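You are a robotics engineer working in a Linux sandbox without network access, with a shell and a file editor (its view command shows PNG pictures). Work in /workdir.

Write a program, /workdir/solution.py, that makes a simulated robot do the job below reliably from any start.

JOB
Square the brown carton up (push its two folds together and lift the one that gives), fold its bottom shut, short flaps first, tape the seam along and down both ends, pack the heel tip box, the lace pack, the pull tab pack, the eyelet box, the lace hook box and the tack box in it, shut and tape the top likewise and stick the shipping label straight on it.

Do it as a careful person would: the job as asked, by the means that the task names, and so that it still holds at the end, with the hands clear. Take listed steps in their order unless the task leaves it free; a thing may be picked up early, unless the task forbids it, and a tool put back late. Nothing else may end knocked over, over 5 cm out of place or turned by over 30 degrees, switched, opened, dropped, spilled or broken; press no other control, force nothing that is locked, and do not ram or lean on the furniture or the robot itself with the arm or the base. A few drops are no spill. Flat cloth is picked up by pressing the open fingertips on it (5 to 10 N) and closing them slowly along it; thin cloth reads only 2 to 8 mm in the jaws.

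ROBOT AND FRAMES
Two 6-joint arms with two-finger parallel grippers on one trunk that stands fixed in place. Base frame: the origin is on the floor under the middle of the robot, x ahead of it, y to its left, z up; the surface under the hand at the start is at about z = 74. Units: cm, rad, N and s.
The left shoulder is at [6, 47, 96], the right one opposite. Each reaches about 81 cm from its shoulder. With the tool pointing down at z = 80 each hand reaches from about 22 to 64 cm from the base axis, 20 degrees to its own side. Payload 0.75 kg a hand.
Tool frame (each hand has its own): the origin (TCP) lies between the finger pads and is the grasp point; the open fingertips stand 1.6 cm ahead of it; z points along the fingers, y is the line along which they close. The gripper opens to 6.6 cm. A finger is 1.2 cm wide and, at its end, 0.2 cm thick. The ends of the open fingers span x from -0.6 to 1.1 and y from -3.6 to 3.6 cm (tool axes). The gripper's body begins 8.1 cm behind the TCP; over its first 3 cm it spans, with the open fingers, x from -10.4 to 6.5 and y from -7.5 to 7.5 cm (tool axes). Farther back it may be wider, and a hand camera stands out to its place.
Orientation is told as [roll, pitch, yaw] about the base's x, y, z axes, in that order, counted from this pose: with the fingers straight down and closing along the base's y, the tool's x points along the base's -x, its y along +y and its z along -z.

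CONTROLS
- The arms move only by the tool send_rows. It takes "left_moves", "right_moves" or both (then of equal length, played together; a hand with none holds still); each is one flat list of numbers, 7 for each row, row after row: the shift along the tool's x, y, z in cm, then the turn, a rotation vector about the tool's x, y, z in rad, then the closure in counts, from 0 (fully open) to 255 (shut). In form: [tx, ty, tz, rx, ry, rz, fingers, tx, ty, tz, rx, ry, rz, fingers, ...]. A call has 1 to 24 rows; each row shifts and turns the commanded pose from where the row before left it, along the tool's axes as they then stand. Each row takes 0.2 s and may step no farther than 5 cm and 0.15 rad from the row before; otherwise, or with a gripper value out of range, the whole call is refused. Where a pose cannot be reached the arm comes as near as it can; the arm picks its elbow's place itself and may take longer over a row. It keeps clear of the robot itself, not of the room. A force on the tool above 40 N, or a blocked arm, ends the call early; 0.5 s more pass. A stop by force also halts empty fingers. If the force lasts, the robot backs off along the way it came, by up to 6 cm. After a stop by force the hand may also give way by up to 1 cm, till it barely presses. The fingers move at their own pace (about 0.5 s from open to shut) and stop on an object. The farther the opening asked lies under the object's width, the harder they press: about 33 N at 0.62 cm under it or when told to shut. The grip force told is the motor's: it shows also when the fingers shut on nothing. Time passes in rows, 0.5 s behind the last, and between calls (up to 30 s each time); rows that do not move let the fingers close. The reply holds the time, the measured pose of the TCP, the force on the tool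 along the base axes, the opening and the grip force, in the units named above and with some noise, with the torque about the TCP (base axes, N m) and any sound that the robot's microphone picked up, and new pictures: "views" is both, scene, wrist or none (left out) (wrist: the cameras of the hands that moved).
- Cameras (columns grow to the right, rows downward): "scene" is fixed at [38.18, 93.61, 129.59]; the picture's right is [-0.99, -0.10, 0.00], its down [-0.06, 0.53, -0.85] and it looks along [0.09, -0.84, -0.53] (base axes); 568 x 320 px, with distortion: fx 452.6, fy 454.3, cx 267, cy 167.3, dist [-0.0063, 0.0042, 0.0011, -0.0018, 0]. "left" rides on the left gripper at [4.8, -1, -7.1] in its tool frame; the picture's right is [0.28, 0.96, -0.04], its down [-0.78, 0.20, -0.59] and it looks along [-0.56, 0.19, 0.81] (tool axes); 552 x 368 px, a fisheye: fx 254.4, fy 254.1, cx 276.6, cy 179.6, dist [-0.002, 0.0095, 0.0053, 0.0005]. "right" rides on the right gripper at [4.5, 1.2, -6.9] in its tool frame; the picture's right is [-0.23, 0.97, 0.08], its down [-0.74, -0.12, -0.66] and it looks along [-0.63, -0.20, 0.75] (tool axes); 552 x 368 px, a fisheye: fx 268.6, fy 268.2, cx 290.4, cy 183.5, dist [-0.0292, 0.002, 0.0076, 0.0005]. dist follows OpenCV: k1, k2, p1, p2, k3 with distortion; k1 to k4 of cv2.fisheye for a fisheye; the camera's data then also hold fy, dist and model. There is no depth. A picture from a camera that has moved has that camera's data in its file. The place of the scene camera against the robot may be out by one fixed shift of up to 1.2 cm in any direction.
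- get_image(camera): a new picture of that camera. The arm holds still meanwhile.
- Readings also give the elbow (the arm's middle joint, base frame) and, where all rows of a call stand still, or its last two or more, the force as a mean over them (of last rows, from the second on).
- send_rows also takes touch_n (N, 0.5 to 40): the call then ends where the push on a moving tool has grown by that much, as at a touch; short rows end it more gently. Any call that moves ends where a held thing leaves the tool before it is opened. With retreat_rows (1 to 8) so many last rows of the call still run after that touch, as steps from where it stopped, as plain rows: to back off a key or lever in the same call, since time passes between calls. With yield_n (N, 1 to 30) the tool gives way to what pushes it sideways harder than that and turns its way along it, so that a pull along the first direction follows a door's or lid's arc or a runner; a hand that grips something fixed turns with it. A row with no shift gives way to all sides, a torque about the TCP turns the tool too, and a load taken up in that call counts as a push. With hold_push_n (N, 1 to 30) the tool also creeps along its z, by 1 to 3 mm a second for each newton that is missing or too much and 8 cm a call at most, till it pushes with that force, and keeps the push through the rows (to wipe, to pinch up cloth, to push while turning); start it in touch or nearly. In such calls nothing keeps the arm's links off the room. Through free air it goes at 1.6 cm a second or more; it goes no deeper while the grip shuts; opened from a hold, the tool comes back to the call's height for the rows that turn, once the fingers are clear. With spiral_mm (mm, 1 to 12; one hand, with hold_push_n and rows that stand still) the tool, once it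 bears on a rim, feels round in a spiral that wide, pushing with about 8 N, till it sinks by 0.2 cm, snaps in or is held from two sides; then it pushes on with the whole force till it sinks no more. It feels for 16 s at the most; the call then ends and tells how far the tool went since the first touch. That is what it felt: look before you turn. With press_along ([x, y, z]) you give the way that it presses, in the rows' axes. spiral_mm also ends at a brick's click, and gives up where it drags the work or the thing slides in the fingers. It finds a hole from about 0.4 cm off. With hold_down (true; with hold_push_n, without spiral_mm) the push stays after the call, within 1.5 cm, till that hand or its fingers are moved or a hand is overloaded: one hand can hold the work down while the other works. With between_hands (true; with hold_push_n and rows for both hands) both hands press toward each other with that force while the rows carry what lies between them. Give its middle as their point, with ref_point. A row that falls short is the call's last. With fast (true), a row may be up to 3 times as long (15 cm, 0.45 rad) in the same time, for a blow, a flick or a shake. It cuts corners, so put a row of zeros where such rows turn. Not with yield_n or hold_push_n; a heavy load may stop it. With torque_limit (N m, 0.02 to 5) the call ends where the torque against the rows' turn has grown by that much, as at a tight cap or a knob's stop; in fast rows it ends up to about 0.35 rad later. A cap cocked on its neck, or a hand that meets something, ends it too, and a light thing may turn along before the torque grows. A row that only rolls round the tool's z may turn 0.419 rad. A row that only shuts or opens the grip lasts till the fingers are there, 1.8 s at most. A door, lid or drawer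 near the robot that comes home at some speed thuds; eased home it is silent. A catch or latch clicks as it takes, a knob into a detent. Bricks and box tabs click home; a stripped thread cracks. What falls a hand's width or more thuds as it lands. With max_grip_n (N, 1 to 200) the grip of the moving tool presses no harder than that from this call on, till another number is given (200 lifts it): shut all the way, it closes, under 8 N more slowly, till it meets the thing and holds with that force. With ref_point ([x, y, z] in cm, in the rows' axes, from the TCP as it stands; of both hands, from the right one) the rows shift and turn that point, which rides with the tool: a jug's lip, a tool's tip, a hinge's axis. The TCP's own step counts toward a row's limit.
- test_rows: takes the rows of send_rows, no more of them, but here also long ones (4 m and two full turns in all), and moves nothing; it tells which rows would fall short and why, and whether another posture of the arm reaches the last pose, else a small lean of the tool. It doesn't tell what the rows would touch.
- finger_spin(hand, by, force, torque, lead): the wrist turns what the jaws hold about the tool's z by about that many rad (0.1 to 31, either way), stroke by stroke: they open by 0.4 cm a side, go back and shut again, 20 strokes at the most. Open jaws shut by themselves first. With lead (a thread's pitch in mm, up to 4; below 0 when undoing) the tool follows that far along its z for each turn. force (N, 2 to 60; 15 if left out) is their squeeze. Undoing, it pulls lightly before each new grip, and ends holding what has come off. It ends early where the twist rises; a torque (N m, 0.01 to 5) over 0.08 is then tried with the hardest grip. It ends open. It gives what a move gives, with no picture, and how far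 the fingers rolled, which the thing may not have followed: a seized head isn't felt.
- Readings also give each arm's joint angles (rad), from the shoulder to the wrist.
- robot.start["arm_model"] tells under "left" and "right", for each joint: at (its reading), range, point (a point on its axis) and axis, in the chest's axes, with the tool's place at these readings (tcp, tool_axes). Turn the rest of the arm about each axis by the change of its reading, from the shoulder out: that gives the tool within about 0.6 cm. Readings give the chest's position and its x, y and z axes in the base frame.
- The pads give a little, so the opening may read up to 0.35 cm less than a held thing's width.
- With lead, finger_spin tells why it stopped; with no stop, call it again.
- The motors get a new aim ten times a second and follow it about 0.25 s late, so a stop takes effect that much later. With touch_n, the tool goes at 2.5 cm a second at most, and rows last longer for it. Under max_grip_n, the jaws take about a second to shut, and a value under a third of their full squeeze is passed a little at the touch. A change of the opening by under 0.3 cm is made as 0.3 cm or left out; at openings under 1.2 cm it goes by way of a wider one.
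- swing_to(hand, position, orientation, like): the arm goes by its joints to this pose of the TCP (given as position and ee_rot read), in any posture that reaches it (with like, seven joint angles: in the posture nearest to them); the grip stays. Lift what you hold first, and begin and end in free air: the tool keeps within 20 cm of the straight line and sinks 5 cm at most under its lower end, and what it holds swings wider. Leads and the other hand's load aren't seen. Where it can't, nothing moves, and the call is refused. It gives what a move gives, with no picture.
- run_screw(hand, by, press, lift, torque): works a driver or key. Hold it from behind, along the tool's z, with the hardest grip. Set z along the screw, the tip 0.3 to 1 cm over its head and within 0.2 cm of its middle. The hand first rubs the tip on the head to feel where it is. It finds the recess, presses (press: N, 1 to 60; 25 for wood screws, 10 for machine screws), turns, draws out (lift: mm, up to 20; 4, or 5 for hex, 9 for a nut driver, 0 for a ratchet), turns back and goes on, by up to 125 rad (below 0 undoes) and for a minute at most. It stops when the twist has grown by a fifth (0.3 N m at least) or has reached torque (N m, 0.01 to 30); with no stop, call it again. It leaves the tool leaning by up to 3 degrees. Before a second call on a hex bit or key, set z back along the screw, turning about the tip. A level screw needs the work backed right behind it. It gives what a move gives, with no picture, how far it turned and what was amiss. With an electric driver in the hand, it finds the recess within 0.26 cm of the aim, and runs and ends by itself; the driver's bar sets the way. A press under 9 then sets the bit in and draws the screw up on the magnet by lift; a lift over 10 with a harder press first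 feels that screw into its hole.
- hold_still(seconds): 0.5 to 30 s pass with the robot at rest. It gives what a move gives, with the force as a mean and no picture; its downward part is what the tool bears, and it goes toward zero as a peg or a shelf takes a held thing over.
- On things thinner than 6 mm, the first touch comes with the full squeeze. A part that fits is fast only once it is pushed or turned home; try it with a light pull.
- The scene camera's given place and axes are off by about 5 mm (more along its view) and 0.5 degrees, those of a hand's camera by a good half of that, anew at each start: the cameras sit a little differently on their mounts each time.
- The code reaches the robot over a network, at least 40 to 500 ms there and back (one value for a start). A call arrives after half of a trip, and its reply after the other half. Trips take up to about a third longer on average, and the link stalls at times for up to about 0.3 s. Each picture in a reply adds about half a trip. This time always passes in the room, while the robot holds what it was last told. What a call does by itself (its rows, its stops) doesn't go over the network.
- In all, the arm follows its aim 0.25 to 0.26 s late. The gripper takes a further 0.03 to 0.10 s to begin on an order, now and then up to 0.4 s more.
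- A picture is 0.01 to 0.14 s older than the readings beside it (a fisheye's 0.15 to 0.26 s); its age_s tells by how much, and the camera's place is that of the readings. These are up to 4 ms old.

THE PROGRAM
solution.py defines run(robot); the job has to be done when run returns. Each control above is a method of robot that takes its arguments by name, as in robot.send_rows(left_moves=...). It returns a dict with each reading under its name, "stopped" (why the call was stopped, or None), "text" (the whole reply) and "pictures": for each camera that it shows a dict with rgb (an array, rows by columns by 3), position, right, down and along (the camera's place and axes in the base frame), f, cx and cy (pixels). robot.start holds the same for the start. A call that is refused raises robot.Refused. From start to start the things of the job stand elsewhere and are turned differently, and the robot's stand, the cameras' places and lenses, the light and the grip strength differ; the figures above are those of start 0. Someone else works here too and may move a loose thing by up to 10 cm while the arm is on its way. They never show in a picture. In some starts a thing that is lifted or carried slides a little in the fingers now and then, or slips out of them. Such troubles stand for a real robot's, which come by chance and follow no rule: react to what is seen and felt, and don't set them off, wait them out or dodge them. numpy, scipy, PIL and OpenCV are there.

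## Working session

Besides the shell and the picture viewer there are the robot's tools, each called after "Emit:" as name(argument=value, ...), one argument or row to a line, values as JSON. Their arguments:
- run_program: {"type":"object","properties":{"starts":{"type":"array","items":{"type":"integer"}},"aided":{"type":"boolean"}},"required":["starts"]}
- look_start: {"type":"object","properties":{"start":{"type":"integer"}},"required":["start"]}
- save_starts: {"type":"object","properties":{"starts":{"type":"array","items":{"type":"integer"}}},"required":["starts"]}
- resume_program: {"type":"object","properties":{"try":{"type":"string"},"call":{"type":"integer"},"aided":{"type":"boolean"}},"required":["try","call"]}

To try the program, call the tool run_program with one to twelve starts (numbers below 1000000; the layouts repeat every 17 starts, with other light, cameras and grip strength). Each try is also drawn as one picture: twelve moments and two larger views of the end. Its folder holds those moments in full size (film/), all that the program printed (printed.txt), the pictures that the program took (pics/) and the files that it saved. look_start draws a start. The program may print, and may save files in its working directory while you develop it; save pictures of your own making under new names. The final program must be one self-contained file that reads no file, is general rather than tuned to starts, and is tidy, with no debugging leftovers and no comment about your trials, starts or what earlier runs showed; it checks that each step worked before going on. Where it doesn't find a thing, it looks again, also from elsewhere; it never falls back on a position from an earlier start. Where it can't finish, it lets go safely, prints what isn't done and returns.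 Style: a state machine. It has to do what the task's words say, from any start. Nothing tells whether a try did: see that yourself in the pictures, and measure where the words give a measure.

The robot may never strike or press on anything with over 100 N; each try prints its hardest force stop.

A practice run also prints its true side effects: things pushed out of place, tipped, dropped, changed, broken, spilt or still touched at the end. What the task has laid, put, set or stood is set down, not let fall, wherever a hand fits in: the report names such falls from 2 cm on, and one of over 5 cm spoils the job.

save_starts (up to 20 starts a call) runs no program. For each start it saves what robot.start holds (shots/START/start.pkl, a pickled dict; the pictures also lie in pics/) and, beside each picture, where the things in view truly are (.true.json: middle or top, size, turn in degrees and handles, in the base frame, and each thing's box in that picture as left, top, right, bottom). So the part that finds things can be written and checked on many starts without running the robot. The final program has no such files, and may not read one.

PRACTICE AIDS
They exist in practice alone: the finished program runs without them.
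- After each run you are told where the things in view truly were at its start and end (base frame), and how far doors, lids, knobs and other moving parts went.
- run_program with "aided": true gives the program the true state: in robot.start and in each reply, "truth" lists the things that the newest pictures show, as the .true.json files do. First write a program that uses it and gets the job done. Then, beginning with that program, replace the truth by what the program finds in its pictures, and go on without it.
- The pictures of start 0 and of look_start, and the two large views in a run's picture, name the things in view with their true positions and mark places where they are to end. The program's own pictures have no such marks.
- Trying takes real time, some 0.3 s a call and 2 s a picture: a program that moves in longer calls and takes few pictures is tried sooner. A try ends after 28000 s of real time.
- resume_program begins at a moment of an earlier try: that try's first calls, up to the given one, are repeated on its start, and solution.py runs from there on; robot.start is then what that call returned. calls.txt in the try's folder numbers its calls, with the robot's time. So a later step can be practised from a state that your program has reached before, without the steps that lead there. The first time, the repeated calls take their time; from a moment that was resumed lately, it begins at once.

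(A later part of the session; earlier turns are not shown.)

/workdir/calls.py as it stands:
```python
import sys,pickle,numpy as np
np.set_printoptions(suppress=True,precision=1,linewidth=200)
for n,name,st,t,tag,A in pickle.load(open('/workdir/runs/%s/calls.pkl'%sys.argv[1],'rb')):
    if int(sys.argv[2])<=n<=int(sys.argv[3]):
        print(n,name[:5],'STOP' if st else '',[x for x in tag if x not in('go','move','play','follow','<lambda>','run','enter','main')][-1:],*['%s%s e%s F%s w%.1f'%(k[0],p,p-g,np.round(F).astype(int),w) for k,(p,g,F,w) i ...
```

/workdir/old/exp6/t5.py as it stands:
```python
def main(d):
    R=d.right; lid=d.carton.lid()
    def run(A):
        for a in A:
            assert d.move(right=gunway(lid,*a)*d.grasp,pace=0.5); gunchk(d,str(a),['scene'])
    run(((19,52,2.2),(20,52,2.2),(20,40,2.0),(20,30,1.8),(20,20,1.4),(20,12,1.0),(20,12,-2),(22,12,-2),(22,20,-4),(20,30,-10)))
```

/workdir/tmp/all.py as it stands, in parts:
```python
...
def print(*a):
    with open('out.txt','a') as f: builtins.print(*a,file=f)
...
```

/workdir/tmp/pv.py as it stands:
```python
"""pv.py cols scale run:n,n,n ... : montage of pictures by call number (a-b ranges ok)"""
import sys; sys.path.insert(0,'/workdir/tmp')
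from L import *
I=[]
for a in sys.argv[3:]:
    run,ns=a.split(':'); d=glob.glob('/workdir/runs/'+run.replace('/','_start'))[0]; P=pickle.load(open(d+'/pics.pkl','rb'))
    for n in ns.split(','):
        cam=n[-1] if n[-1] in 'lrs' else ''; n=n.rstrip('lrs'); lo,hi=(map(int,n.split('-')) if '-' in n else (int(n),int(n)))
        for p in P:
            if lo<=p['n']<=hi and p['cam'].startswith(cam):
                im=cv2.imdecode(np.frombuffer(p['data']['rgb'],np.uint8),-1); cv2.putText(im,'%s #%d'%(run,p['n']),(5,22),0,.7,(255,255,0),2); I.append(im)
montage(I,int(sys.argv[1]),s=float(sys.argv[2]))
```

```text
truly, at the end (base frame, cm): brown carton middle [43.5, -0.3, 78.3], turned -28.0 degrees; shipping label middle [37.9, -11.6, 83.6], turned -119.0 degrees; spares board middle [42.1, 40.8, 73.3], turned 8.0 degrees; red tape gun middle [51.0, -34.3, 76.0], turned 36.0 degrees; brown carton back top flap middle [37.9, -12.1, 83.4], turned to 90.1 degrees (shut 90.0, open 0.0); brown carton back wall middle [35.9, -15.9, 78.3], turned to 91.8 degrees (shut 90.0, open 0.0); brown carton right top flap middle [46.6, -11.8, 83.0], turned to 90.0 degrees (shut 90.0, open 0.0); brown carton right wall middle [50.5, -13.7, 78.3], turned to 88.2 degrees (shut 90.0, open 0.0); brown carton back bottom flap middle [37.9, -12.1, 73.2], turned to 90.0 degrees (shut 90.0, open 0.0); brown carton left top flap middle [32.8, -4.3, 83.0], turned to 90.0 degrees (shut 90.0, open 0.0); brown carton front top flap middle [41.5, -4.1, 83.4], turned to 90.2 degrees (shut 90.0, open 0.0)
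truly, parts that move: brown carton left bottom flap turns from 90 (shut) to 0 (open) degrees: 0 at the start, -0.2 to 142.5 on the way, 89.7 at the end; brown carton front bottom flap turns from 90 (shut) to 0 (open) degrees: 0 at the start, -0.7 to 90.3 on the way, 90 at the end; brown carton left wall turns from 90 (shut) to 0 (open) degrees: 2 at the start, 2 to 132.7 on the way, 88.2 at the end; brown carton back bottom flap turns from 90 (shut) to 0 (open) degrees: 0 at the start, 0 to 90.3 on the way, 90 at the end; brown carton back wall turns from 90 (shut) to 0 (open) degrees: 178 at the start, 47.3 to 178 on the way, 91.8 at the end; brown carton left top flap turns from 90 (shut) to 0 (open) degrees: 0 at the start, 0 to 124.5 on the way, 90 at the end; brown carton right bottom flap turns from 90 (shut) to 0 (open) degrees: -0 at the start, -0 to 145 on the way, 89.7 at the end; brown carton front top flap turns from 90 (shut) to 0 (open) degrees: 0 at the start, -0.4 to 90.3 on the way, 90.2 at the end

start 219: the program ran to its end; ended at 555 s after 254 calls; force stops 1, the hardest at 40 N; side effects: none; picture: runs/089_start219/film.png
truly, at the start (base frame, cm): brown carton middle [45.4, 10.3, 75.0], turned -93.0 degrees; heel tip box middle [39.8, 33.0, 77.1], turned 164.0 degrees; brown carton inside top [41.0, 10.5, 83.7], turned -93.0 degrees; lace pack middle [40.8, 41.2, 76.6], turned -46.0 degrees; pull tab pack middle [31.5, 30.6, 76.5], turned 118.0 degrees; eyelet box middle [47.3, 44.3, 76.9], turned -68.0 degrees; lace hook box middle [29.9, 43.9, 76.9], turned -91.0 degrees; tack box middle [47.6, 30.9, 76.8], turned 155.0 degrees; shipping label middle [72.8, -21.8, 82.4], turned -86.0 degrees; brown carton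 back bottom flap middle [35.2, -6.2, 76.0], turned to 0.0 degrees (shut 90.0, open 0.0); brown carton front bottom flap middle [36.1, 10.7, 75.0], turned to 0.0 degrees (shut 90.0, open 0.0); brown carton right bottom flap middle [35.4, -9.8, 75.3], turned to -0.0 degrees (shut 90.0, open 0.0); brown carton left bottom flap middle [36.6, 14.2, 75.7], turned to 0.0 degrees (shut 90.0, open 0.0); spares board middle [39.4, 37.7, 75.2], turned 94.0 degrees; brown carton back wall middle [44.6, -6.7, 76.0], turned to 178.0 degrees (shut 90.0, open 0.0); brown carton left wall middle [45.6, 13.8, 75.7], turned to 2.0 degrees (shut 90.0, open 0.0)
truly, at the end (base frame, cm): brown carton middle [37.6, -11.1, 88.5], turned -28.0 degrees; heel tip box middle [39.8, 33.0, 77.1], turned 164.0 degrees; brown carton inside top [41.7, -3.4, 93.0], turned -28.0 degrees; lace pack middle [40.8, 41.2, 76.6], turned -46.0 degrees; pull tab pack middle [31.5, 30.6, 76.5], turned 118.0 degrees; eyelet box middle [47.3, 44.3, 76.9], turned -68.0 degrees; lace hook box middle [29.9, 43.9, 76.9], turned -91.0 degrees; tack box middle [47.6, 30.9, 76.8], turned 155.0 degrees; shipping label middle [72.8, -21.8, 82.4], turned -86.0 degrees; red tape gun middle [35.7, -35.9, 79.3], turned 38.0 degrees; spares board middle [39.4, 37.7, 75.2], turned 94.0 degrees; brown carton front bottom flap middle [39.2, -8.0, 96.2], turned to 53.0 degrees (shut 90.0, open 0.0); brown carton right bottom flap middle [48.9, -7.0, 93.3], turned to 88.7 degrees (shut 90.0, open 0.0); brown carton front top flap middle [37.7, -11.0, 79.1], turned to 0.3 degrees (shut 90.0, open 0.0); brown carton right wall middle [52.7, -9.1, 88.5], turned to 88.3 degrees (shut 90.0, open 0.0); brown carton back wall middle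 [46.2, 4.1, 88.5], turned to 91.7 degrees (shut 90.0, open 0.0)
truly, parts that move: brown carton back bottom flap turns from 90 (shut) to 0 (open) degrees: 0 at the start, 0 to 90.3 on the way, 53 at the end; brown carton front bottom flap turns from 90 (shut) to 0 (open) degrees: 0 at the start, -1.6 to 90.3 on the way, 53 at the end; brown carton right bottom flap turns from 90 (shut) to 0 (open) degrees: -0 at the start, -0.3 to 144.1 on the way, 88.7 at the end; brown carton left bottom flap turns from 90 (shut) to 0 (open) degrees: 0 at the start, 0 to 142.9 on the way, 88.7 at the end; brown carton back wall turns from 90 (shut) to 0 (open) degrees: 178 at the start, 48.9 to 178 on the way, 91.7 at the end; brown carton left wall turns from 90 (shut) to 0 (open) degrees: 2 at the start, 2 to 131.1 on the way, 88.3 at the end; brown carton left top flap turns from 90 (shut) to 0 (open) degrees: 0 at the start, 0 to 0 on the way, 0 at the end; brown carton right wall turns from 90 (shut) to 0 (open) degrees: 2 at the start, 2 to 89.8 on the way, 88.3 at the end

start 207: the program ran to its end; ended at 1267 s after 550 calls; force stops 0; side effects: none; picture: runs/089_start207/film.png
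truly, at the start (base frame, cm): brown carton middle [44.0, 9.2, 74.8], turned -90.0 degrees; heel tip box middle [63.6, 41.4, 76.9], turned 78.0 degrees; brown carton inside top [39.5, 9.2, 83.5], turned -90.0 degrees; lace pack middle [52.8, 44.0, 76.5], turned -23.0 degrees; pull tab pack middle [61.1, 32.9, 76.3], turned -13.0 degrees; eyelet box middle [49.1, 34.4, 76.7], turned -102.0 degrees; lace hook box middle [52.0, 51.7, 76.7], turned -94.0 degrees; tack box middle [62.5, 50.8, 76.6], turned 62.0 degrees; shipping label middle [72.4, -27.4, 82.1], turned -101.0 degrees; brown carton back bottom flap middle [34.5, -7.8, 75.8], turned to 0.0 degrees (shut 90.0, open 0.0); brown carton back wall middle [43.9, -7.8, 75.8], turned to 178.0 degrees (shut 90.0, open 0.0); brown carton front bottom flap middle [34.6, 9.2, 74.8], turned to 0.0 degrees (shut 90.0, open 0.0); brown carton right bottom flap middle [34.9, -11.3, 75.1], turned to -0.0 degrees (shut 90.0, open 0.0); brown carton left bottom flap middle [35.0, 12.7, 75.5], turned to 0.0 degrees (shut 90.0, open 0.0); brown carton right wall middle [43.9, -11.3, 75.1], turned to 2.0 degrees (shut 90.0, open 0.0); brown carton left wall middle [44.0, 12.7, 75.5], turned to 2.0 degrees (shut 90.0, open 0.0)
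truly, at the end (base frame, cm): brown carton middle [45.0, 3.5, 79.9], turned -30.0 degrees; shipping label middle [38.6, -7.4, 85.1], turned -123.0 degrees; red tape gun middle [49.3, -26.7, 77.5], turned -11.0 degrees; spares board middle [57.7, 42.3, 74.9], turned 174.0 degrees; brown carton back wall middle [36.5, -11.6, 79.9], turned to 91.2 degrees (shut 90.0, open 0.0); brown carton back top flap middle [38.7, -7.9, 84.9], turned to 90.2 degrees (shut 90.0, open 0.0); brown carton right top flap middle [47.5, -8.1, 84.5], turned to 90.0 degrees (shut 90.0, open 0.0); brown carton right wall middle [51.2, -10.2, 79.9], turned to 88.8 degrees (shut 90.0, open 0.0)
truly, parts that move: brown carton back bottom flap turns from 90 (shut) to 0 (open) degrees: 0 at the start, 0 to 90.3 on the way, 90 at the end; brown carton back wall turns from 90 (shut) to 0 (open) degrees: 178 at the start, 49 to 178 on the way, 91.2 at the end; brown carton front bottom flap turns from 90 (shut) to 0 (open) degrees: 0 at the start, -0.7 to 90.3 on the way, 90 at the end; brown carton right bottom flap turns from 90 (shut) to 0 (open) degrees: -0 at the start, -1 to 142.6 on the way, 89.7 at the end; brown carton left bottom flap turns from 90 (shut) to 0 (open) degrees: 0 at the start, 0 to 141.6 on the way, 89.8 at the end; brown carton right wall turns from 90 (shut) to 0 (open) degrees: 2 at the start, 2 to 131 on the way, 88.8 at the end; brown carton left wall turns from 90 (shut) to 0 (open) degrees: 2 at the start, 2 to 94.8 on the way, 88.8 at the end; brown carton left top flap turns from 90 (shut) to 0 (open) degrees: 0 at the start, 0 to 119.8 on the way, 90 at the end

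start 208: the program ran to its end; ended at 888 s after 411 calls; force stops 1, the hardest at 40 N; side effects: none; picture: runs/089_start208/film.png
truly, at the start (base frame, cm): brown carton middle [50.0, 11.5, 74.9], turned -107.0 degrees; heel tip box middle [67.0, 30.0, 77.1], turned 53.0 degrees; brown carton inside top [45.8, 12.8, 83.6], turned -107.0 degrees; lace pack middle [65.6, 40.6, 76.6], turned -86.0 degrees; pull tab pack middle [58.7, 31.2, 76.4], turned 83.0 degrees; eyelet box middle [57.4, 41.4, 76.9], turned -148.0 degrees; lace hook box middle [72.4, 41.0, 76.9], turned 9.0 degrees; tack box middle [75.5, 29.5, 76.8], turned 78.0 degrees; shipping label middle [66.8, -41.3, 82.2], turned -96.0 degrees; brown carton back bottom flap middle [36.0, -1.9, 75.9], turned to 0.0 degrees (shut 90.0, open 0.0); brown carton right bottom flap middle [35.3, -5.4, 75.2], turned to -0.0 degrees (shut 90.0, open 0.0); brown carton back wall middle [44.9, -4.8, 75.9], turned to 178.0 degrees (shut 90.0, open 0.0); brown carton front bottom flap middle [41.1, 14.3, 74.9], turned to 0.0 degrees (shut 90.0, open 0.0); brown carton back top flap middle [53.9, -7.6, 75.9], turned to 0.0 degrees (shut 90.0, open 0.0); brown carton left bottom flap middle [42.5, 17.5, 75.6], turned to 0.0 degrees (shut 90.0, open 0.0); brown carton left wall middle [51.1, 14.8, 75.6], turned to 2.0 degrees (shut 90.0, open 0.0)
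truly, at the end (base frame, cm): brown carton middle [52.9, 12.2, 80.0], turned -82.0 degrees; eyelet box middle [39.6, 18.3, 77.0], turned -83.0 degrees; tack box middle [77.8, 29.4, 76.8], turned 101.0 degrees; shipping label middle [66.8, -41.3, 82.2], turned -96.0 degrees; brown carton left top flap middle [42.7, 22.9, 89.0], turned to -0.0 degrees (shut 90.0, open 0.0); red tape gun middle [44.4, -33.6, 77.6], turned 32.0 degrees; brown carton left wall middle [42.7, 22.9, 80.0], turned to 88.3 degrees (shut 90.0, open 0.0); brown carton back top flap middle [35.9, 9.4, 89.3], turned to 1.3 degrees (shut 90.0, open 0.0); brown carton front top flap middle [53.0, 12.2, 89.3], turned to -0.7 degrees (shut 90.0, open 0.0); brown carton left bottom flap middle [43.4, 18.6, 75.3], turned to 89.9 degrees (shut 90.0, open 0.0); brown carton back wall middle [35.8, 9.4, 80.0], turned to 91.7 degrees (shut 90.0, open 0.0); label feeder middle [69.4, -41.5, 78.5], turned -96.0 degrees; spares board middle [66.3, 35.6, 75.0], turned 97.0 degrees; brown carton back bottom flap middle [40.1, 10.0, 74.9], turned to 90.2 degrees (shut 90.0, open 0.0); brown carton right top flap middle [46.0, -1.3, 89.0], turned to 0.0 degrees (shut 90.0, open 0.0)
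truly, parts that move: brown carton back bottom flap turns from 90 (shut) to 0 (open) degrees: 0 at the start, 0 to 90.3 on the way, 90.2 at the end; brown carton right bottom flap turns from 90 (shut) to 0 (open) degrees: -0 at the start, -1.6 to 139.9 on the way, 89.9 at the end; brown carton back wall turns from 90 (shut) to 0 (open) degrees: 178 at the start, 48.5 to 178 on the way, 91.7 at the end; brown carton front bottom flap turns from 90 (shut) to 0 (open) degrees: 0 at the start, -2.5 to 90.3 on the way, 90.1 at the end; brown carton back top flap turns from 90 (shut) to 0 (open) degrees: 0 at the start, -0.2 to 1.3 on the way, 1.3 at the end; brown carton left bottom flap turns from 90 (shut) to 0 (open) degrees: 0 at the start, 0 to 143.2 on the way, 89.9 at the end; brown carton left wall turns from 90 (shut) to 0 (open) degrees: 2 at the start, 2 to 131.5 on the way, 88.3 at the end; brown carton right top flap turns from 90 (shut) to 0 (open) degrees: -0 at the start, -0 to -0 on the way, 0 at the end

start 214: the program ran to its end; ended at 1306 s after 583 calls; force stops 0; side effects: none; picture: runs/089_start214/film.png
truly, at the start (base frame, cm): brown carton middle [43.0, -0.9, 74.6], turned -78.0 degrees; heel tip box middle [44.1, 29.1, 76.8], turned -49.0 degrees; brown carton inside top [38.7, -1.8, 83.2], turned -78.0 degrees; lace pack middle [33.4, 27.9, 76.2], turned -41.0 degrees; pull tab pack middle [42.2, 20.2, 76.0], turned -22.0 degrees; eyelet box middle [33.3, 20.7, 76.5], turned -24.0 degrees; lace hook box middle [32.5, 36.3, 76.5], turned -107.0 degrees; tack box middle [43.2, 37.4, 76.4], turned 39.0 degrees; shipping label middle [76.2, -33.3, 81.9], turned -100.0 degrees; spares board middle [38.4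, 28.5, 74.7], turned -174.0 degrees; brown carton left bottom flap middle [33.5, 0.7, 75.2], turned to 0.0 degrees (shut 90.0, open 0.0); brown carton front bottom flap middle [33.8, -2.9, 74.6], turned to 0.0 degrees (shut 90.0, open 0.0); brown carton left wall middle [42.3, 2.5, 75.2], turned to 2.0 degrees (shut 90.0, open 0.0); brown carton back bottom flap middle [37.4, -19.5, 75.5], turned to 0.0 degrees (shut 90.0, open 0.0); brown carton left top flap middle [51.1, 4.4, 75.2], turned to 0.0 degrees (shut 90.0, open 0.0); brown carton right bottom flap middle [38.5, -22.8, 74.9], turned to -0.0 degrees (shut 90.0, open 0.0)
truly, at the end (base frame, cm): brown carton middle [48.1, -1.8, 79.6], turned -34.0 degrees; shipping label middle [41.3, -12.6, 84.9], turned -123.0 degrees; spares board middle [38.4, 28.4, 74.7], turned -174.0 degrees; red tape gun middle [53.3, -38.3, 77.3], turned 58.0 degrees; brown carton back top flap middle [41.4, -13.0, 84.7], turned to 90.2 degrees (shut 90.0, open 0.0); brown carton back wall middle [39.0, -16.6, 79.6], turned to 91.9 degrees (shut 90.0, open 0.0); brown carton right top flap middle [50.1, -13.6, 84.3], turned to 90.0 degrees (shut 90.0, open 0.0); brown carton right wall middle [53.7, -15.9, 79.6], turned to 88.1 degrees (shut 90.0, open 0.0); brown carton back bottom flap middle [41.4, -13.0, 74.6], turned to 90.0 degrees (shut 90.0, open 0.0); brown carton left top flap middle [37.1, -4.7, 84.3], turned to 90.0 degrees (shut 90.0, open 0.0); brown carton front top flap middle [45.8, -5.4, 84.7], turned to 90.3 degrees (shut 90.0, open 0.0)
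truly, parts that move: brown carton left bottom flap turns from 90 (shut) to 0 (open) degrees: 0 at the start, -1.8 to 144.7 on the way, 89.7 at the end; brown carton front bottom flap turns from 90 (shut) to 0 (open) degrees: 0 at the start, -1.3 to 90.3 on the way, 90 at the end; brown carton left wall turns from 90 (shut) to 0 (open) degrees: 2 at the start, 2 to 97.5 on the way, 88.1 at the end; brown carton back bottom flap turns from 90 (shut) to 0 (open) degrees: 0 at the start, 0 to 90.3 on the way, 90 at the end; brown carton left top flap turns from 90 (shut) to 0 (open) degrees: 0 at the start, 0 to 120.3 on the way, 90 at the end; brown carton right bottom flap turns from 90 (shut) to 0 (open) degrees: -0 at the start, -2.2 to 143.6 on the way, 89.7 at the end; brown carton right wall turns from 90 (shut) to 0 (open) degrees: 2 at the start, 2 to 134.1 on the way, 88.1 at the end; brown carton back wall turns from 90 (shut) to 0 (open) degrees: 178 at the start, 45.9 to 178 on the way, 91.9 at the end

start 217: the program ran to its end; ended at 1388 s after 580 calls; force stops 0; side effects: none; picture: runs/089_start217/film.png
truly, at the start (base frame, cm): brown carton middle [45.1, -5.6, 74.0], turned -83.0 degrees; heel tip box middle [63.5, 26.7, 76.2], turned 121.0 degrees; brown carton inside top [40.7, -6.2, 82.7], turned -83.0 degrees; lace pack middle [54.1, 24.4, 75.7], turned -168.0 degrees; pull tab pack middle [66.5, 17.9, 75.5], turned 22.0 degrees; eyelet box middle [53.6, 32.2, 75.9], turned -72.0 degrees; lace hook box middle [63.0, 35.4, 75.9], turned -180.0 degrees; tack box middle [57.0, 17.9, 75.8], turned 57.0 degrees; shipping label middle [70.2, -44.2, 81.3], turned -103.0 degrees; brown carton front bottom flap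 middle [35.8, -6.8, 74.0], turned to 0.0 degrees (shut 90.0, open 0.0); brown carton left bottom flap middle [35.7, -3.3, 74.7], turned to 0.0 degrees (shut 90.0, open 0.0); brown carton back bottom flap middle [38.0, -23.6, 75.0], turned to 0.0 degrees (shut 90.0, open 0.0); brown carton left wall middle [44.6, -2.1, 74.7], turned to 2.0 degrees (shut 90.0, open 0.0); brown carton back wall middle [47.3, -22.4, 75.0], turned to 178.0 degrees (shut 90.0, open 0.0); brown carton left top flap middle [53.6, -0.9, 74.7], turned to 0.0 degrees (shut 90.0, open 0.0); brown carton front top flap middle [54.4, -4.4, 74.0], turned to 0.0 degrees (shut 90.0, open 0.0)
truly, at the end (base frame, cm): brown carton middle [48.9, 0.6, 79.1], turned -30.0 degrees; shipping label middle [42.7, -10.4, 84.3], turned -121.0 degrees; red tape gun middle [44.4, -45.4, 76.7], turned -13.0 degrees; brown carton back wall middle [40.2, -14.5, 79.1], turned to 90.5 degrees (shut 90.0, open 0.0); brown carton back top flap middle [42.4, -10.7, 84.1], turned to 90.1 degrees (shut 90.0, open 0.0); spares board middle [59.0, 25.8, 74.1], turned -164.0 degrees; brown carton left top flap middle [37.8, -2.9, 83.7], turned to 90.0 degrees (shut 90.0, open 0.0)
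truly, parts that move: brown carton front bottom flap turns from 90 (shut) to 0 (open) degrees: 0 at the start, -1.6 to 90.3 on the way, 90 at the end; brown carton left bottom flap turns from 90 (shut) to 0 (open) degrees: 0 at the start, 0 to 141.4 on the way, 89.7 at the end; brown carton back bottom flap turns from 90 (shut) to 0 (open) degrees: 0 at the start, 0 to 90.3 on the way, 90 at the end; brown carton left wall turns from 90 (shut) to 0 (open) degrees: 2 at the start, 2 to 132.8 on the way, 89.5 at the end; brown carton back wall turns from 90 (shut) to 0 (open) degrees: 178 at the start, 47.2 to 178 on the way, 90.5 at the end; brown carton left top flap turns from 90 (shut) to 0 (open) degrees: 0 at the start, 0 to 117 on the way, 90 at the end; brown carton front top flap turns from 90 (shut) to 0 (open) degrees: 0 at the start, -1.3 to 90.3 on the way, 90.2 at the end; brown carton back top flap turns from 90 (shut) to 0 (open) degrees: 0 at the start, -0.6 to 90.5 on the way, 90.1 at the end

start 218: the program ran to its end; ended at 1393 s after 599 calls; force stops 0; side effects: none; picture: runs/089_start218/film.png
truly, at the start (base frame, cm): brown carton middle [49.0, 7.5, 75.2], turned -95.0 degrees; heel tip box middle [72.4, 39.5, 77.3], turned 10.0 degrees; brown carton inside top [44.6, 7.9, 83.8], turned -95.0 degrees; lace pack middle [62.4, 37.3, 76.9], turned 5.0 degrees; pull tab pack middle [71.8, 31.0, 76.7], turned 82.0 degrees; eyelet box middle [73.1, 47.6, 77.1], turned 158.0 degrees; lace hook box middle [64.3, 47.5, 77.1], turned 70.0 degrees; tack box middle [64.3, 30.8, 77.0], turned -91.0 degrees; shipping label middle [74.9, -35.8, 82.5], turned -98.0 degrees; brown carton back bottom flap middle [38.1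, -8.6, 76.1], turned to 0.0 degrees (shut 90.0, open 0.0); brown carton right bottom flap middle [38.2, -12.1, 75.5], turned to -0.0 degrees (shut 90.0, open 0.0); brown carton front bottom flap middle [39.7, 8.4, 75.2], turned to 0.0 degrees (shut 90.0, open 0.0); brown carton back wall middle [47.5, -9.4, 76.1], turned to 178.0 degrees (shut 90.0, open 0.0); brown carton left bottom flap middle [40.4, 11.8, 75.8], turned to 0.0 degrees (shut 90.0, open 0.0); brown carton right wall middle [47.2, -12.9, 75.5], turned to 2.0 degrees (shut 90.0, open 0.0); brown carton left wall middle [49.3, 11.0, 75.8], turned to 2.0 degrees (shut 90.0, open 0.0)
truly, at the end (base frame, cm): brown carton middle [51.6, -0.6, 80.2], turned -32.0 degrees; shipping label middle [44.8, -11.6, 85.5], turned -121.0 degrees; red tape gun middle [50.5, -31.0, 77.9], turned -19.0 degrees; brown carton back wall middle [42.7, -15.5, 80.2], turned to 91.2 degrees (shut 90.0, open 0.0); brown carton back top flap middle [45.0, -11.8, 85.3], turned to 90.2 degrees (shut 90.0, open 0.0); brown carton right top flap middle [53.8, -12.3, 84.9], turned to 89.9 degrees (shut 90.0, open 0.0); brown carton right wall middle [57.5, -14.5, 80.2], turned to 88.8 degrees (shut 90.0, open 0.0); spares board middle [68.0, 39.7, 75.3], turned -178.0 degrees; brown carton back bottom flap middle [45.0, -11.8, 75.2], turned to 90.0 degrees (shut 90.0, open 0.0); brown carton left top flap middle [40.6, -3.8, 84.9], turned to 89.9 degrees (shut 90.0, open 0.0); brown carton front top flap middle [49.4, -4.2, 85.3], turned to 90.2 degrees (shut 90.0, open 0.0)
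truly, parts that move: brown carton back bottom flap turns from 90 (shut) to 0 (open) degrees: 0 at the start, 0 to 90.3 on the way, 90 at the end; brown carton right bottom flap turns from 90 (shut) to 0 (open) degrees: -0 at the start, -1.2 to 140.2 on the way, 89.7 at the end; brown carton front bottom flap turns from 90 (shut) to 0 (open) degrees: 0 at the start, 0 to 90.3 on the way, 90 at the end; brown carton back wall turns from 90 (shut) to 0 (open) degrees: 178 at the start, 48.5 to 178 on the way, 91.2 at the end; brown carton left bottom flap turns from 90 (shut) to 0 (open) degrees: 0 at the start, -0.6 to 142.5 on the way, 89.8 at the end; brown carton right wall turns from 90 (shut) to 0 (open) degrees: 2 at the start, 2 to 131.5 on the way, 88.8 at the end; brown carton left wall turns from 90 (shut) to 0 (open) degrees: 2 at the start, 2 to 95.1 on the way, 88.8 at the end; brown carton right top flap turns from 90 (shut) to 0 (open) degrees: -0 at the start, -0 to 114.6 on the way, 89.9 at the end

start 206: the program ran to its end; ended at 1260 s after 544 calls; force stops 0; side effects: none; picture: runs/089_start206/film.png
truly, at the start (base frame, cm): brown carton middle [41.2, 12.5, 74.2], turned -68.0 degrees; heel tip box middle [36.1, 32.2, 76.4], turned -55.0 degrees; brown carton inside top [37.1, 10.8, 82.9], turned -68.0 degrees; lace pack middle [32.8, 41.7, 75.8], turned -18.0 degrees; pull tab pack middle [27.5, 29.2, 75.7], turned 12.0 degrees; eyelet box middle [26.4, 37.2, 76.1], turned 135.0 degrees; lace hook box middle [42.3, 42.5, 76.1], turned 169.0 degrees; tack box middle [44.7, 34.8, 76.0], turned 39.0 degrees; shipping label middle [71.9, -32.7, 81.6], turned -95.0 degrees; brown carton front bottom flap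 middle [32.5, 9.0, 74.2], turned to 0.0 degrees (shut 90.0, open 0.0); brown carton left bottom flap middle [31.5, 12.4, 74.9], turned to 0.0 degrees (shut 90.0, open 0.0); brown carton back bottom flap middle [38.9, -6.8, 75.2], turned to 0.0 degrees (shut 90.0, open 0.0); brown carton right bottom flap middle [40.6, -9.9, 74.5], turned to -0.0 degrees (shut 90.0, open 0.0); brown carton left wall middle [39.9, 15.7, 74.9], turned to 2.0 degrees (shut 90.0, open 0.0); brown carton back wall middle [47.6, -3.2, 75.2], turned to 178.0 degrees (shut 90.0, open 0.0); brown carton right wall middle [48.9, -6.5, 74.5], turned to 2.0 degrees (shut 90.0, open 0.0)
truly, at the end (base frame, cm): brown carton middle [44.5, 3.1, 79.3], turned -30.0 degrees; shipping label middle [38.1, -7.9, 84.5], turned -120.0 degrees; spares board middle [34.7, 36.5, 74.3], turned 104.0 degrees; red tape gun middle [47.3, -34.2, 76.9], turned -9.0 degrees; brown carton back wall middle [36.0, -12.0, 79.3], turned to 90.1 degrees (shut 90.0, open 0.0); brown carton back top flap middle [38.1, -8.2, 84.3], turned to 90.2 degrees (shut 90.0, open 0.0); brown carton right top flap middle [47.1, -8.3, 84.0], turned to 90.0 degrees (shut 90.0, open 0.0); brown carton right wall middle [50.8, -10.5, 79.3], turned to 89.9 degrees (shut 90.0, open 0.0)
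truly, parts that move: brown carton front bottom flap turns from 90 (shut) to 0 (open) degrees: 0 at the start, -1.4 to 90.3 on the way, 90 at the end; brown carton left bottom flap turns from 90 (shut) to 0 (open) degrees: 0 at the start, -0.5 to 141.3 on the way, 89.7 at the end; brown carton back bottom flap turns from 90 (shut) to 0 (open) degrees: 0 at the start, 0 to 90.3 on the way, 90 at the end; brown carton right bottom flap turns from 90 (shut) to 0 (open) degrees: -0 at the start, -0 to 143.7 on the way, 89.7 at the end; brown carton left wall turns from 90 (shut) to 0 (open) degrees: 2 at the start, 2 to 96.7 on the way, 89.9 at the end; brown carton back wall turns from 90 (shut) to 0 (open) degrees: 178 at the start, 45.6 to 178 on the way, 90.1 at the end; brown carton right wall turns from 90 (shut) to 0 (open) degrees: 2 at the start, 2 to 134.4 on the way, 89.9 at the end; brown carton left top flap turns from 90 (shut) to 0 (open) degrees: 0 at the start, 0 to 120.3 on the way, 90 at the end

start 210: the program ran to its end; ended at 1160 s after 514 calls; force stops 1, the hardest at 40 N; side effects: none; picture: runs/089_start210/film.png
truly, at the start (base frame, cm): brown carton middle [34.5, 18.2, 73.8], turned -72.0 degrees; heel tip box middle [35.0, 46.7, 75.9], turned -81.0 degrees; brown carton inside top [30.3, 16.8, 82.5], turned -72.0 degrees; lace pack middle [43.7, 47.9, 75.6], turned -6.0 degrees; pull tab pack middle [33.4, 55.6, 75.4], turned -150.0 degrees; eyelet box middle [45.6, 57.7, 75.6], turned 49.0 degrees; lace hook box middle [45.4, 40.2, 75.6], turned 60.0 degrees; tack box middle [35.0, 39.5, 75.6], turned -3.0 degrees; shipping label middle [64.0, -24.4, 81.2], turned -61.0 degrees; brown carton back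 bottom flap middle [30.7, -0.9, 74.8], turned to 0.0 degrees (shut 90.0, open 0.0); brown carton right bottom flap middle [32.2, -4.1, 74.1], turned to -0.0 degrees (shut 90.0, open 0.0); brown carton back wall middle [39.7, 2.0, 74.8], turned to 178.0 degrees (shut 90.0, open 0.0); brown carton front bottom flap middle [25.6, 15.3, 73.8], turned to 0.0 degrees (shut 90.0, open 0.0); brown carton left bottom flap middle [24.9, 18.8, 74.5], turned to 0.0 degrees (shut 90.0, open 0.0); brown carton back top flap middle [48.6, 4.8, 74.8], turned to 0.0 degrees (shut 90.0, open 0.0); brown carton left wall middle [33.4, 21.5, 74.5], turned to 2.0 degrees (shut 90.0, open 0.0)
truly, at the end (base frame, cm): brown carton middle [48.4, 6.9, 78.9], turned -28.0 degrees; shipping label middle [42.4, -4.2, 84.2], turned -118.0 degrees; spares board middle [39.6, 48.1, 74.0], turned -1.0 degrees; red tape gun middle [39.1, -29.8, 76.6], turned 77.0 degrees; brown carton back wall middle [40.2, -8.5, 78.9], turned to 90.5 degrees (shut 90.0, open 0.0); brown carton back top flap middle [42.2, -4.7, 83.9], turned to 90.2 degrees (shut 90.0, open 0.0); brown carton left top flap middle [37.4, 3.0, 83.6], turned to 90.0 degrees (shut 90.0, open 0.0); label feeder middle [66.3, -23.1, 77.4], turned -61.0 degrees
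truly, parts that move: brown carton back bottom flap turns from 90 (shut) to 0 (open) degrees: 0 at the start, 0 to 90.3 on the way, 90 at the end; brown carton right bottom flap turns from 90 (shut) to 0 (open) degrees: -0 at the start, -0.1 to 139.1 on the way, 89.7 at the end; brown carton back wall turns from 90 (shut) to 0 (open) degrees: 178 at the start, 48.2 to 178 on the way, 90.5 at the end; brown carton front bottom flap turns from 90 (shut) to 0 (open) degrees: 0 at the start, 0 to 90.3 on the way, 90 at the end; brown carton left bottom flap turns from 90 (shut) to 0 (open) degrees: 0 at the start, 0 to 141.9 on the way, 89.7 at the end; brown carton back top flap turns from 90 (shut) to 0 (open) degrees: 0 at the start, -4.2 to 90.4 on the way, 90.2 at the end; brown carton left wall turns from 90 (shut) to 0 (open) degrees: 2 at the start, 2 to 95.9 on the way, 89.5 at the end; brown carton left top flap turns from 90 (shut) to 0 (open) degrees: 0 at the start, 0 to 126.4 on the way, 90 at the end
```

```bash
cd /workdir && grep -E "^!!|FAIL|astray|TXT.*(stopped|thud)|Not done" runs/089_*/out.txt | sed 's/runs.089_start//; s/.out.txt//' | cut -c1-190; python3 tmp/t5.py 089 | sed 's/drag.*\] r/ r/; s/rrr*/r/g' | cut -c5-150
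```

```text
205:!! #257 pack a pose is out of reach [('pack', 2180), ('pack_item', 1959), ('go', 1197)]
205:!! #271 pack a pose is out of reach [('pack', 2180), ('pack_item', 1959), ('go', 1197)]
205:!! #285 pack a pose is out of reach [('pack', 2180), ('pack_item', 1959), ('go', 1197)]
205:   TXT 304 stopped in row 1 (left hand): the force on the tool passed its limit at 40 N
205:   astray right [ 0.   -0.02 -0.01 -0.01  0.01  0.01]
207:!! #290 pack the pull tab pack is no longer where it was [('pack', 2180), ('pack_item', 1958), ('confirm', 1313), ('check', 1129)]
208:   TXT 84 stopped in row 3 (left hand): the force on the tool passed its limit at 40 N
208:!! #269 pack the hand has missed the lace pack [('pack', 2180), ('pack_item', 1963)]
208:!! #279 pack the hands have no room to work [('pack', 2180), ('pack_item', 1950), ('turn_item', 1936), ('begin', 2308), ('begin', 1172)]
208:!! #366 pack the hand does not reach into the carton [('pack', 2180), ('pack_item', 1956)]
208:!! #376 pack the hands have no room to work [('pack', 2180), ('pack_item', 1950), ('turn_item', 1936), ('begin', 2308), ('begin', 1172)]
208:!! #386 pack the hands have no room to work [('pack', 2180), ('pack_item', 1950), ('turn_item', 1936), ('begin', 2308), ('begin', 1172)]
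208:!! #396 pack the hands have no room to work [('pack', 2180), ('pack_item', 1950), ('turn_item', 1936), ('begin', 2308), ('begin', 1172)]
208:!! #406 pack the hands have no room to work [('pack', 2180), ('pack_item', 1950), ('turn_item', 1936), ('begin', 2308), ('begin', 1172)]
208:Not done: packing the tack box, shutting and taping the top, sticking the label on straight
210:   TXT 80 stopped in row 7 (left hand): the force on the tool passed its limit at 40 N
212:   TXT 322 stopped in row 1 (left hand): the force on the tool passed its limit at 40 N
212:   TXT 325 stopped in row 1 (left hand): the force on the tool passed its limit at 40 N
212:   TXT 327 stopped in row 2 (left hand): the force on the tool passed its limit at 42 N
212:   TXT 329 stopped in row 2 (left hand): the force on the tool passed its limit at 40 N
212:!! #331 pack the hand has missed the eyelet box [('pack', 2180), ('pack_item', 1963)]
212:!! #525 tape the tape does not run along the seam and down both ends [('tape', 2160), ('check', 1129)]
212:   astray right [-0.77 -1.05 -0.1  -0.07 -1.58  3.98]
213:   astray left [-0.24  0.1   0.08  1.18 -1.15 -0.21]
213:!! #392 shut_long_flaps the long flap has not gone over the short ones [('shut_long_flaps', 2142), ('check', 1129)]
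214:   TXT 304 stopped in row 3 (left hand): the held thing left the tool
214:!! #305 pack stopped in row 3 (left hand): the held thing left the tool; the commanded pose i [('pack', 2180), ('pack_item', 1968), ('follow', 1180), ('go', 1197)]
215:!! #77 square_up the hands have no room to work [('square_up', 2119), ('open_up', 1509), ('begin', 2308), ('begin', 1172)]
217:!! #404 shut_long_flaps the long flap has not gone over the short ones [('shut_long_flaps', 2142), ('check', 1129)]
218:!! #293 pack the hands have no room to work [('pack', 2180), ('pack_item', 1950), ('turn_item', 1936), ('begin', 2308), ('begin', 1172)]
218:!! #303 pack the hands have no room to work [('pack', 2180), ('pack_item', 1950), ('turn_item', 1936), ('begin', 2308), ('begin', 1172)]
218:!! #313 pack the hands have no room to work [('pack', 2180), ('pack_item', 1950), ('turn_item', 1936), ('begin', 2308), ('begin', 1172)]
219:   TXT 87 stopped in row 10 (left hand): the force on the tool passed its limit at 40 N
219:   TXT 174 stopped in row 18 (right hand): the held thing left the tool
219:!! #175 tape stopped in row 18 (right hand): the held thing left the tool; the commanded pose [('tape', 2151), ('take_gun', 1733), ('follow', 1180), ('go', 1197)]
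219:   astray left [-0.    0.02  0.    0.01 -0.   -0.01]
219:!! #195 tape the tape gun is not to be found [('tape', 2151), ('take_gun', 1719), ('search', 1306)]
219:!! #213 tape the tape gun is not to be found [('tape', 2151), ('take_gun', 1719), ('search', 1306)]
219:!! #231 tape the tape gun is not to be found [('tape', 2151), ('take_gun', 1719), ('search', 1306)]
219:!! #249 tape the tape gun is not to be found [('tape', 2151), ('take_gun', 1719), ('search', 1306)]
219:Not done: shutting and taping the bottom, packing the heel tip box, packing the lace pack, packing the pull tab pack, packing the eyelet box, packing the lace hook box, packing the tack 
205 169 6.4 L 26/2.4 24/2.5 W 4.0/1.9 4.0/1.9 4.0/1.9 2.9/1.7 3.3/1.8 3.3/1.7  rs 
205 482 3.0 L 24/2.2 25/2.4 W 3.4/1.9 3.8/1.8 3.8/1.6 2.5/1.8 2.5/1.6 2.5/1.6  rsrsrs  [1.0, 1.0, 1.0]
206 170 1.0 L 24/2.8 22/3.4 W 3.0/1.9 3.5/1.9 3.5/1.9 2.6/1.6 2.6/1.5 2.9/1.6  rs 
206 445 0.4 L 24/2.3 25/2.4 W 2.9/2.1 2.9/1.9 2.9/2.0 2.9/1.7 2.9/1.5 2.9/1.5  rsrsrs 
207 172 1.9 L 24/2.8 22/3.5 W 2.6/1.9 2.6/1.8 2.6/1.8 2.0/1.6 2.0/1.5 2.0/1.5  rs 
207 453 0.7 L 24/2.2 24/2.0 W 2.8/1.9 2.8/1.8 2.8/1.7 2.0/1.6 2.4/1.6 2.4/1.5  rsrsrs  [1.0, 1.0, 1.0]
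208 170 3.0 L 20/3.4 21/3.4 W 2.6/2.0 2.6/2.0 2.6/1.9 2.0/1.6 2.4/1.6 2.4/1.5  rs 
210 169 1.5 L 24/2.0 25/2.5 W 2.8/1.9 2.8/1.9 2.8/1.8 2.4/1.7 2.8/1.7 2.8/1.6  rs 
210 406 2.7 L 26/2.1 23/2.5 W 2.7/2.0 2.7/1.9 2.7/1.9 2.4/1.6 2.9/1.6 2.9/1.6  rsrsrs 
212 171 2.7 L 22/3.2 17/3.4 W 4.2/2.2 4.2/2.1 4.2/2.1 3.1/1.5 3.7/1.6 3.7/1.5  rs 
212 468 0.7 L 24/2.4 24/2.6 W 4.2/1.9 4.2/1.9 4.2/1.9 3.6/1.5 3.6/1.5 4.2/1.8  rsrs  [1.0, 1.0, 0.0]
212 551 0.4 L 23/2.5 24/2.8 W 4.3/2.2 4.3/2.2 4.3/2.2 3.2/1.5 3.6/1.9 3.6/1.8  rsrsrsrsrs 
213 163 1.3 L 23/3.0 23/2.7 W 2.5/1.9 2.5/1.8 2.5/1.8 3.4/1.6 4.0/1.7 4.0/1.7  rs 
213 465 0.3 L 23/2.6 22/2.8 W 2.4/1.9 2.4/1.9 3.4/1.9 3.5/1.5 4.0/1.7 4.0/1.7  rsrsrsrs 
214 168 1.2 L 23/3.0 22/2.6 W 2.5/2.0 2.5/1.8 2.5/1.9 3.9/1.6 4.3/1.7 4.3/1.8  rs 
214 474 0.3 L 23/2.9 24/2.7 W 2.5/1.9 2.9/1.9 2.9/1.8 3.7/1.7 3.7/1.7 3.7/1.7  rsrsrs 
215 199 0.3 L 21/3.1 23/2.6 W 4.2/1.8 4.2/2.0 4.2/1.9 3.6/1.7 3.6/1.8 3.6/1.7  rs 
215 466 0.3 L 24/2.5 24/2.6 W 4.3/2.1 4.3/1.8 4.3/1.7 3.4/1.8 3.4/1.8 3.4/1.9  rsrsrs 
217 170 1.2 L 21/3.4 20/3.3 W 2.8/1.9 2.8/1.8 2.8/1.8 2.5/1.7 2.5/1.5 2.8/1.6  rs  [1.0, 1.0, 1.0]
217 479 0.9 L 24/2.8 22/3.2 W 2.8/1.8 3.6/1.9 3.6/1.8 3.4/1.6 3.4/1.6 3.4/1.6  rsrsrs moved 0.7 0 [0.9, 1.0, 1.0]
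218 169 8.5 L 17/3.4 20/3.4 W 2.8/2.0 2.8/1.9 2.8/1.9 2.0/1.8 2.0/1.6 2.0/1.6  rs 
218 479 5.9 L 22/3.1 19/3.3 W 2.6/1.9 3.1/2.1 3.1/2.1 2.0/1.6 2.4/1.8 2.4/1.7  rsrsrs  [1.0, 1.0, 1.0]
```

```bash
cd /workdir && grep -A1 -E "TXT.*held thing" runs/0[5-9]*/out.txt | sed 's/runs.//; s/.out.txt//; s/; the commanded pose *i*//; s/the held thing left the tool/LEFT/' | grep -v "^--" | cut -c1-170 | grep '!!'; sed -n '/== tape/,/== tape #1[89]/p' runs/089_start219/out.txt | head -24 | cut -c1-170; python3 calls.py 089_start219 166 177 r; python3 tmp/pv.py 3 0.8 089/219:164-170r,180-186
```

```text
077_start102-!! #197 tape stopped in row 18 (right hand): LEFT[('tape', 1998), ('take_gun', 1625), ('follow', 1116), ('go', 1120)]
077_start102-!! #276 tape stopped in row 4 (right hand): LEFT[('tape', 1999), ('see_grasp', 2164), ('see_grasp', 1633), ('begin', 2148), ('begin', 1113), ('travel', 1157)
077_start102-!! #389 pack stopped in row 1 (left hand): LEFT [('pack', 2021), ('pack_item', 1818), ('begin', 2148), ('begin', 1113), ('travel', 1157), ('arrives', 1142), 
077_start107-!! #290 pack stopped in row 3 (left hand): LEFT [('pack', 2021), ('pack_item', 1817), ('follow', 1116), ('go', 1120)]
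083_start12-!! #163 tape stopped in row 21 (right hand): LEFT[('tape', 2067), ('run_tape', 1735), ('begin', 2222), ('begin', 1117), ('travel', 1177), ('arrives', 1160), (
084_start124-!! #292 pack stopped in row 3 (left hand): LEFT [('pack', 2153), ('pack_item', 1941), ('follow', 1170), ('go', 1186)]
084_start124-!! #319 pack stopped in row 3 (left hand): LEFT [('pack', 2153), ('pack_item', 1941), ('follow', 1170), ('go', 1186)]
084_start124-!! #364 pack stopped in row 10 (left hand): LEFT[('pack', 2153), ('pack_item', 1942), ('begin', 2281), ('begin', 1167), ('travel', 1227), ('arrives', 1210), 
084_start133-!! #163 tape stopped in row 11 (right hand): LEFT[('tape', 2124), ('take_gun', 1710), ('follow', 1170), ('go', 1186)]
089_start214-!! #305 pack stopped in row 3 (left hand): LEFT [('pack', 2180), ('pack_item', 1968), ('follow', 1180), ('go', 1197)]
089_start219-!! #175 tape stopped in row 18 (right hand): LEFT[('tape', 2151), ('take_gun', 1733), ('follow', 1180), ('go', 1197)]
== tape #165 t407 real491 cpu55
   search tape gun 0.9172413793103448 [ 62.77 -27.41  77.67]
   #167 begin take_gun cost 2.5 choice 66 ['r']
   confirm tape gun 0.6834532374100719 [0.03 0.12 0.  ] 0.0007078546292346166
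   TXT 174 stopped in row 18 (right hand): the held thing left the tool
!! #175 tape stopped in row 18 (right hand): the held thing left the tool; the commanded pose [('tape', 2151), ('take_gun', 1733), ('follow', 1180), ('go', 1197)]
   #175 at l tip[ 34.1   9.1 110.5] e[-0.14  0.15 -0.14] F[-2.  1. -3.] w6.59
   #175 at r tip[ 46.1 -31.8  90.6] e[ 0.01 -0.03 -0.  ] F[-1. -2. -4.] w0.0
   astray left [-0.    0.02  0.    0.01 -0.   -0.01]
   carton share 0.91
       seen  (41.6 -3.6 88.6) yaw -27.7 up -1.00 corner 88.3 [51 87 51 89]
== tape #185 t442 real522 cpu57
== tape #203 t469 real547 cpu61
   search tape gun 0.14705882352941177 [ 29.32 -27.64  77.92]
   search tape gun 0.11301369863013698 [ 19.16 -41.85  78.  ]
   search tape gun 0.10461538461538461 [ 35.86 -29.45  78.1 ]
   search tape gun 0.1111111111111111 [ 35.78 -29.43  78.07]
!! #213 tape the tape gun is not to be found [('tape', 2151), ('take_gun', 1719), ('search', 1306)]
   #213 at l tip[ 34.4   9.2 110.4] e[-0.04 -0.05 -0.26] F[1. 0. 6.] w6.59
   #213 at r tip[ 47.5 -33.  101.2] e[0.14 0.07 0.13] F[18.  5.  5.] w6.56
   carton share 0.89
       seen  (41.6 -3.6 88.6) yaw -27.7 up -1.00 corner 88.3 [51 88 51 89]
== tape #221 t496 real572 cpu65
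   site 79 3.9346017544518332
166 send_  ['arrives'] r[ 44.5 -32.1  94.8] e[-0.  -0.1 -0.3] F[-13  -1  -4] w6.6
168 send_  ['arrives'] r[ 45.7 -31.7  82.6] e[ 0.1  0.  -0.1] F[2 1 6] w5.0
170 send_  ['take_gun'] r[ 45.6 -31.6  75.6] e[-0.1  0.1 -0.1] F[2 0 6] w5.0
171 send_  ['settle'] r[ 45.7 -31.7  75.6] e[-0.   0.  -0.1] F[12  4 -7] w5.0
172 send_  ['settle'] r[ 45.8 -31.7  75.9] e[0.1 0.1 0.1] F[  9   4 -10] w5.0
173 send_  ['set_grip'] r[ 45.8 -31.8  75.9] e[ 0.1 -0.1  0.1] F[13  5 -4] w2.3
174 send_ STOP ['take_gun'] r[ 46.1 -31.8  90.6] e[ 0.4 -0.1  0.8] F[-7 -1 -3] w0.0
175 swing  ['take_gun'] r[ 46.1 -31.8  90.6] e[ 0. -0. -0.] F[-1 -2 -4] w0.0
176 send_  ['let_go'] r[ 46.1 -31.8  90.6] e[ 0. -0. -0.] F[-2 -1 -4] w0.0
177 send_  ['let_go'] r[ 46.1 -31.8  90.6] e[ 0. -0. -0.] F[-1 -1 -4] w0.0
```

View /workdir/tmp/m.png

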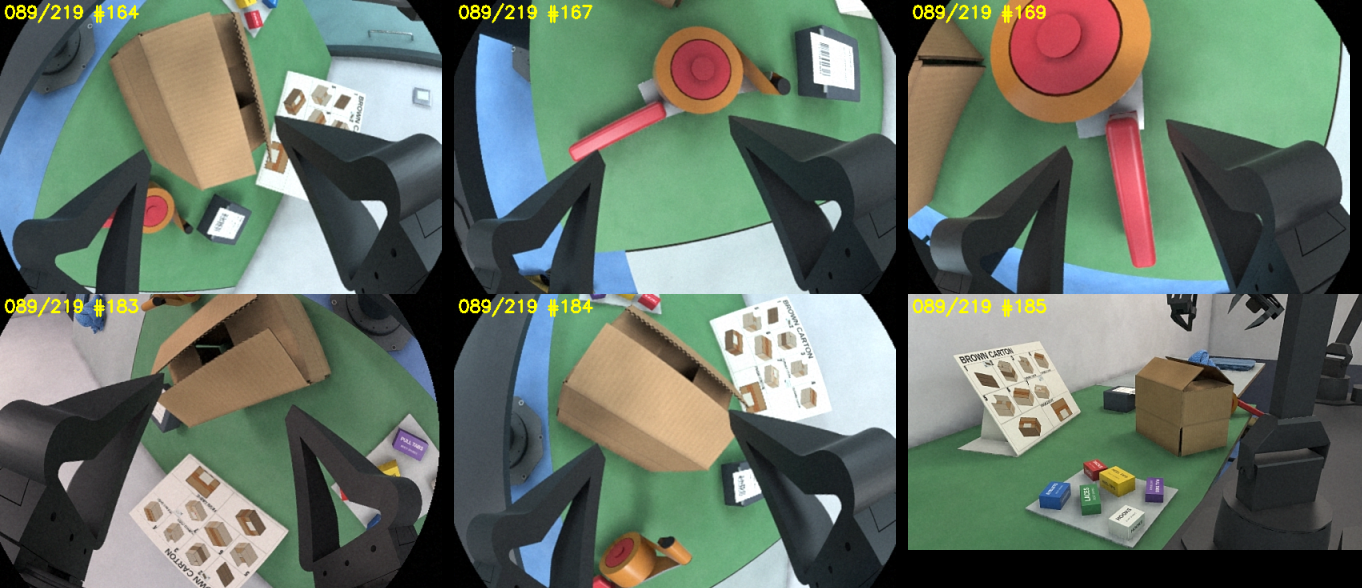

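```bash
cd /workdir && python3 tmp/pv.py 3 0.8 089/219:187-195 && python3 - <<'E'
import pickle
P=pickle.load(open('/workdir/runs/089_start219/pics.pkl','rb'))
for p in P:
    if p['n'] in (167,189):
        print([t for t in p['truth'] if 'gun' in t['name']])
E
```

```text
[{'name': 'red tape gun', 'centre': [48.2, -28.7, 77.8], 'size': [30.7, 12.5, 5.8], 'yaw': 25.0, 'tilt': 0, 'foot_top_z': [74.9, 80.7], 'handles': [[40.5, -34.2, 77.8]]}]
[{'name': 'red tape gun', 'centre': [35.7, -35.9, 79.3], 'size': [30.7, 12.5, 5.8], 'yaw': 38.0, 'tilt': 90, 'foot_top_z': [66.6, 92.0], 'handles': [[28.6, -41.5, 76.4]]}]
```

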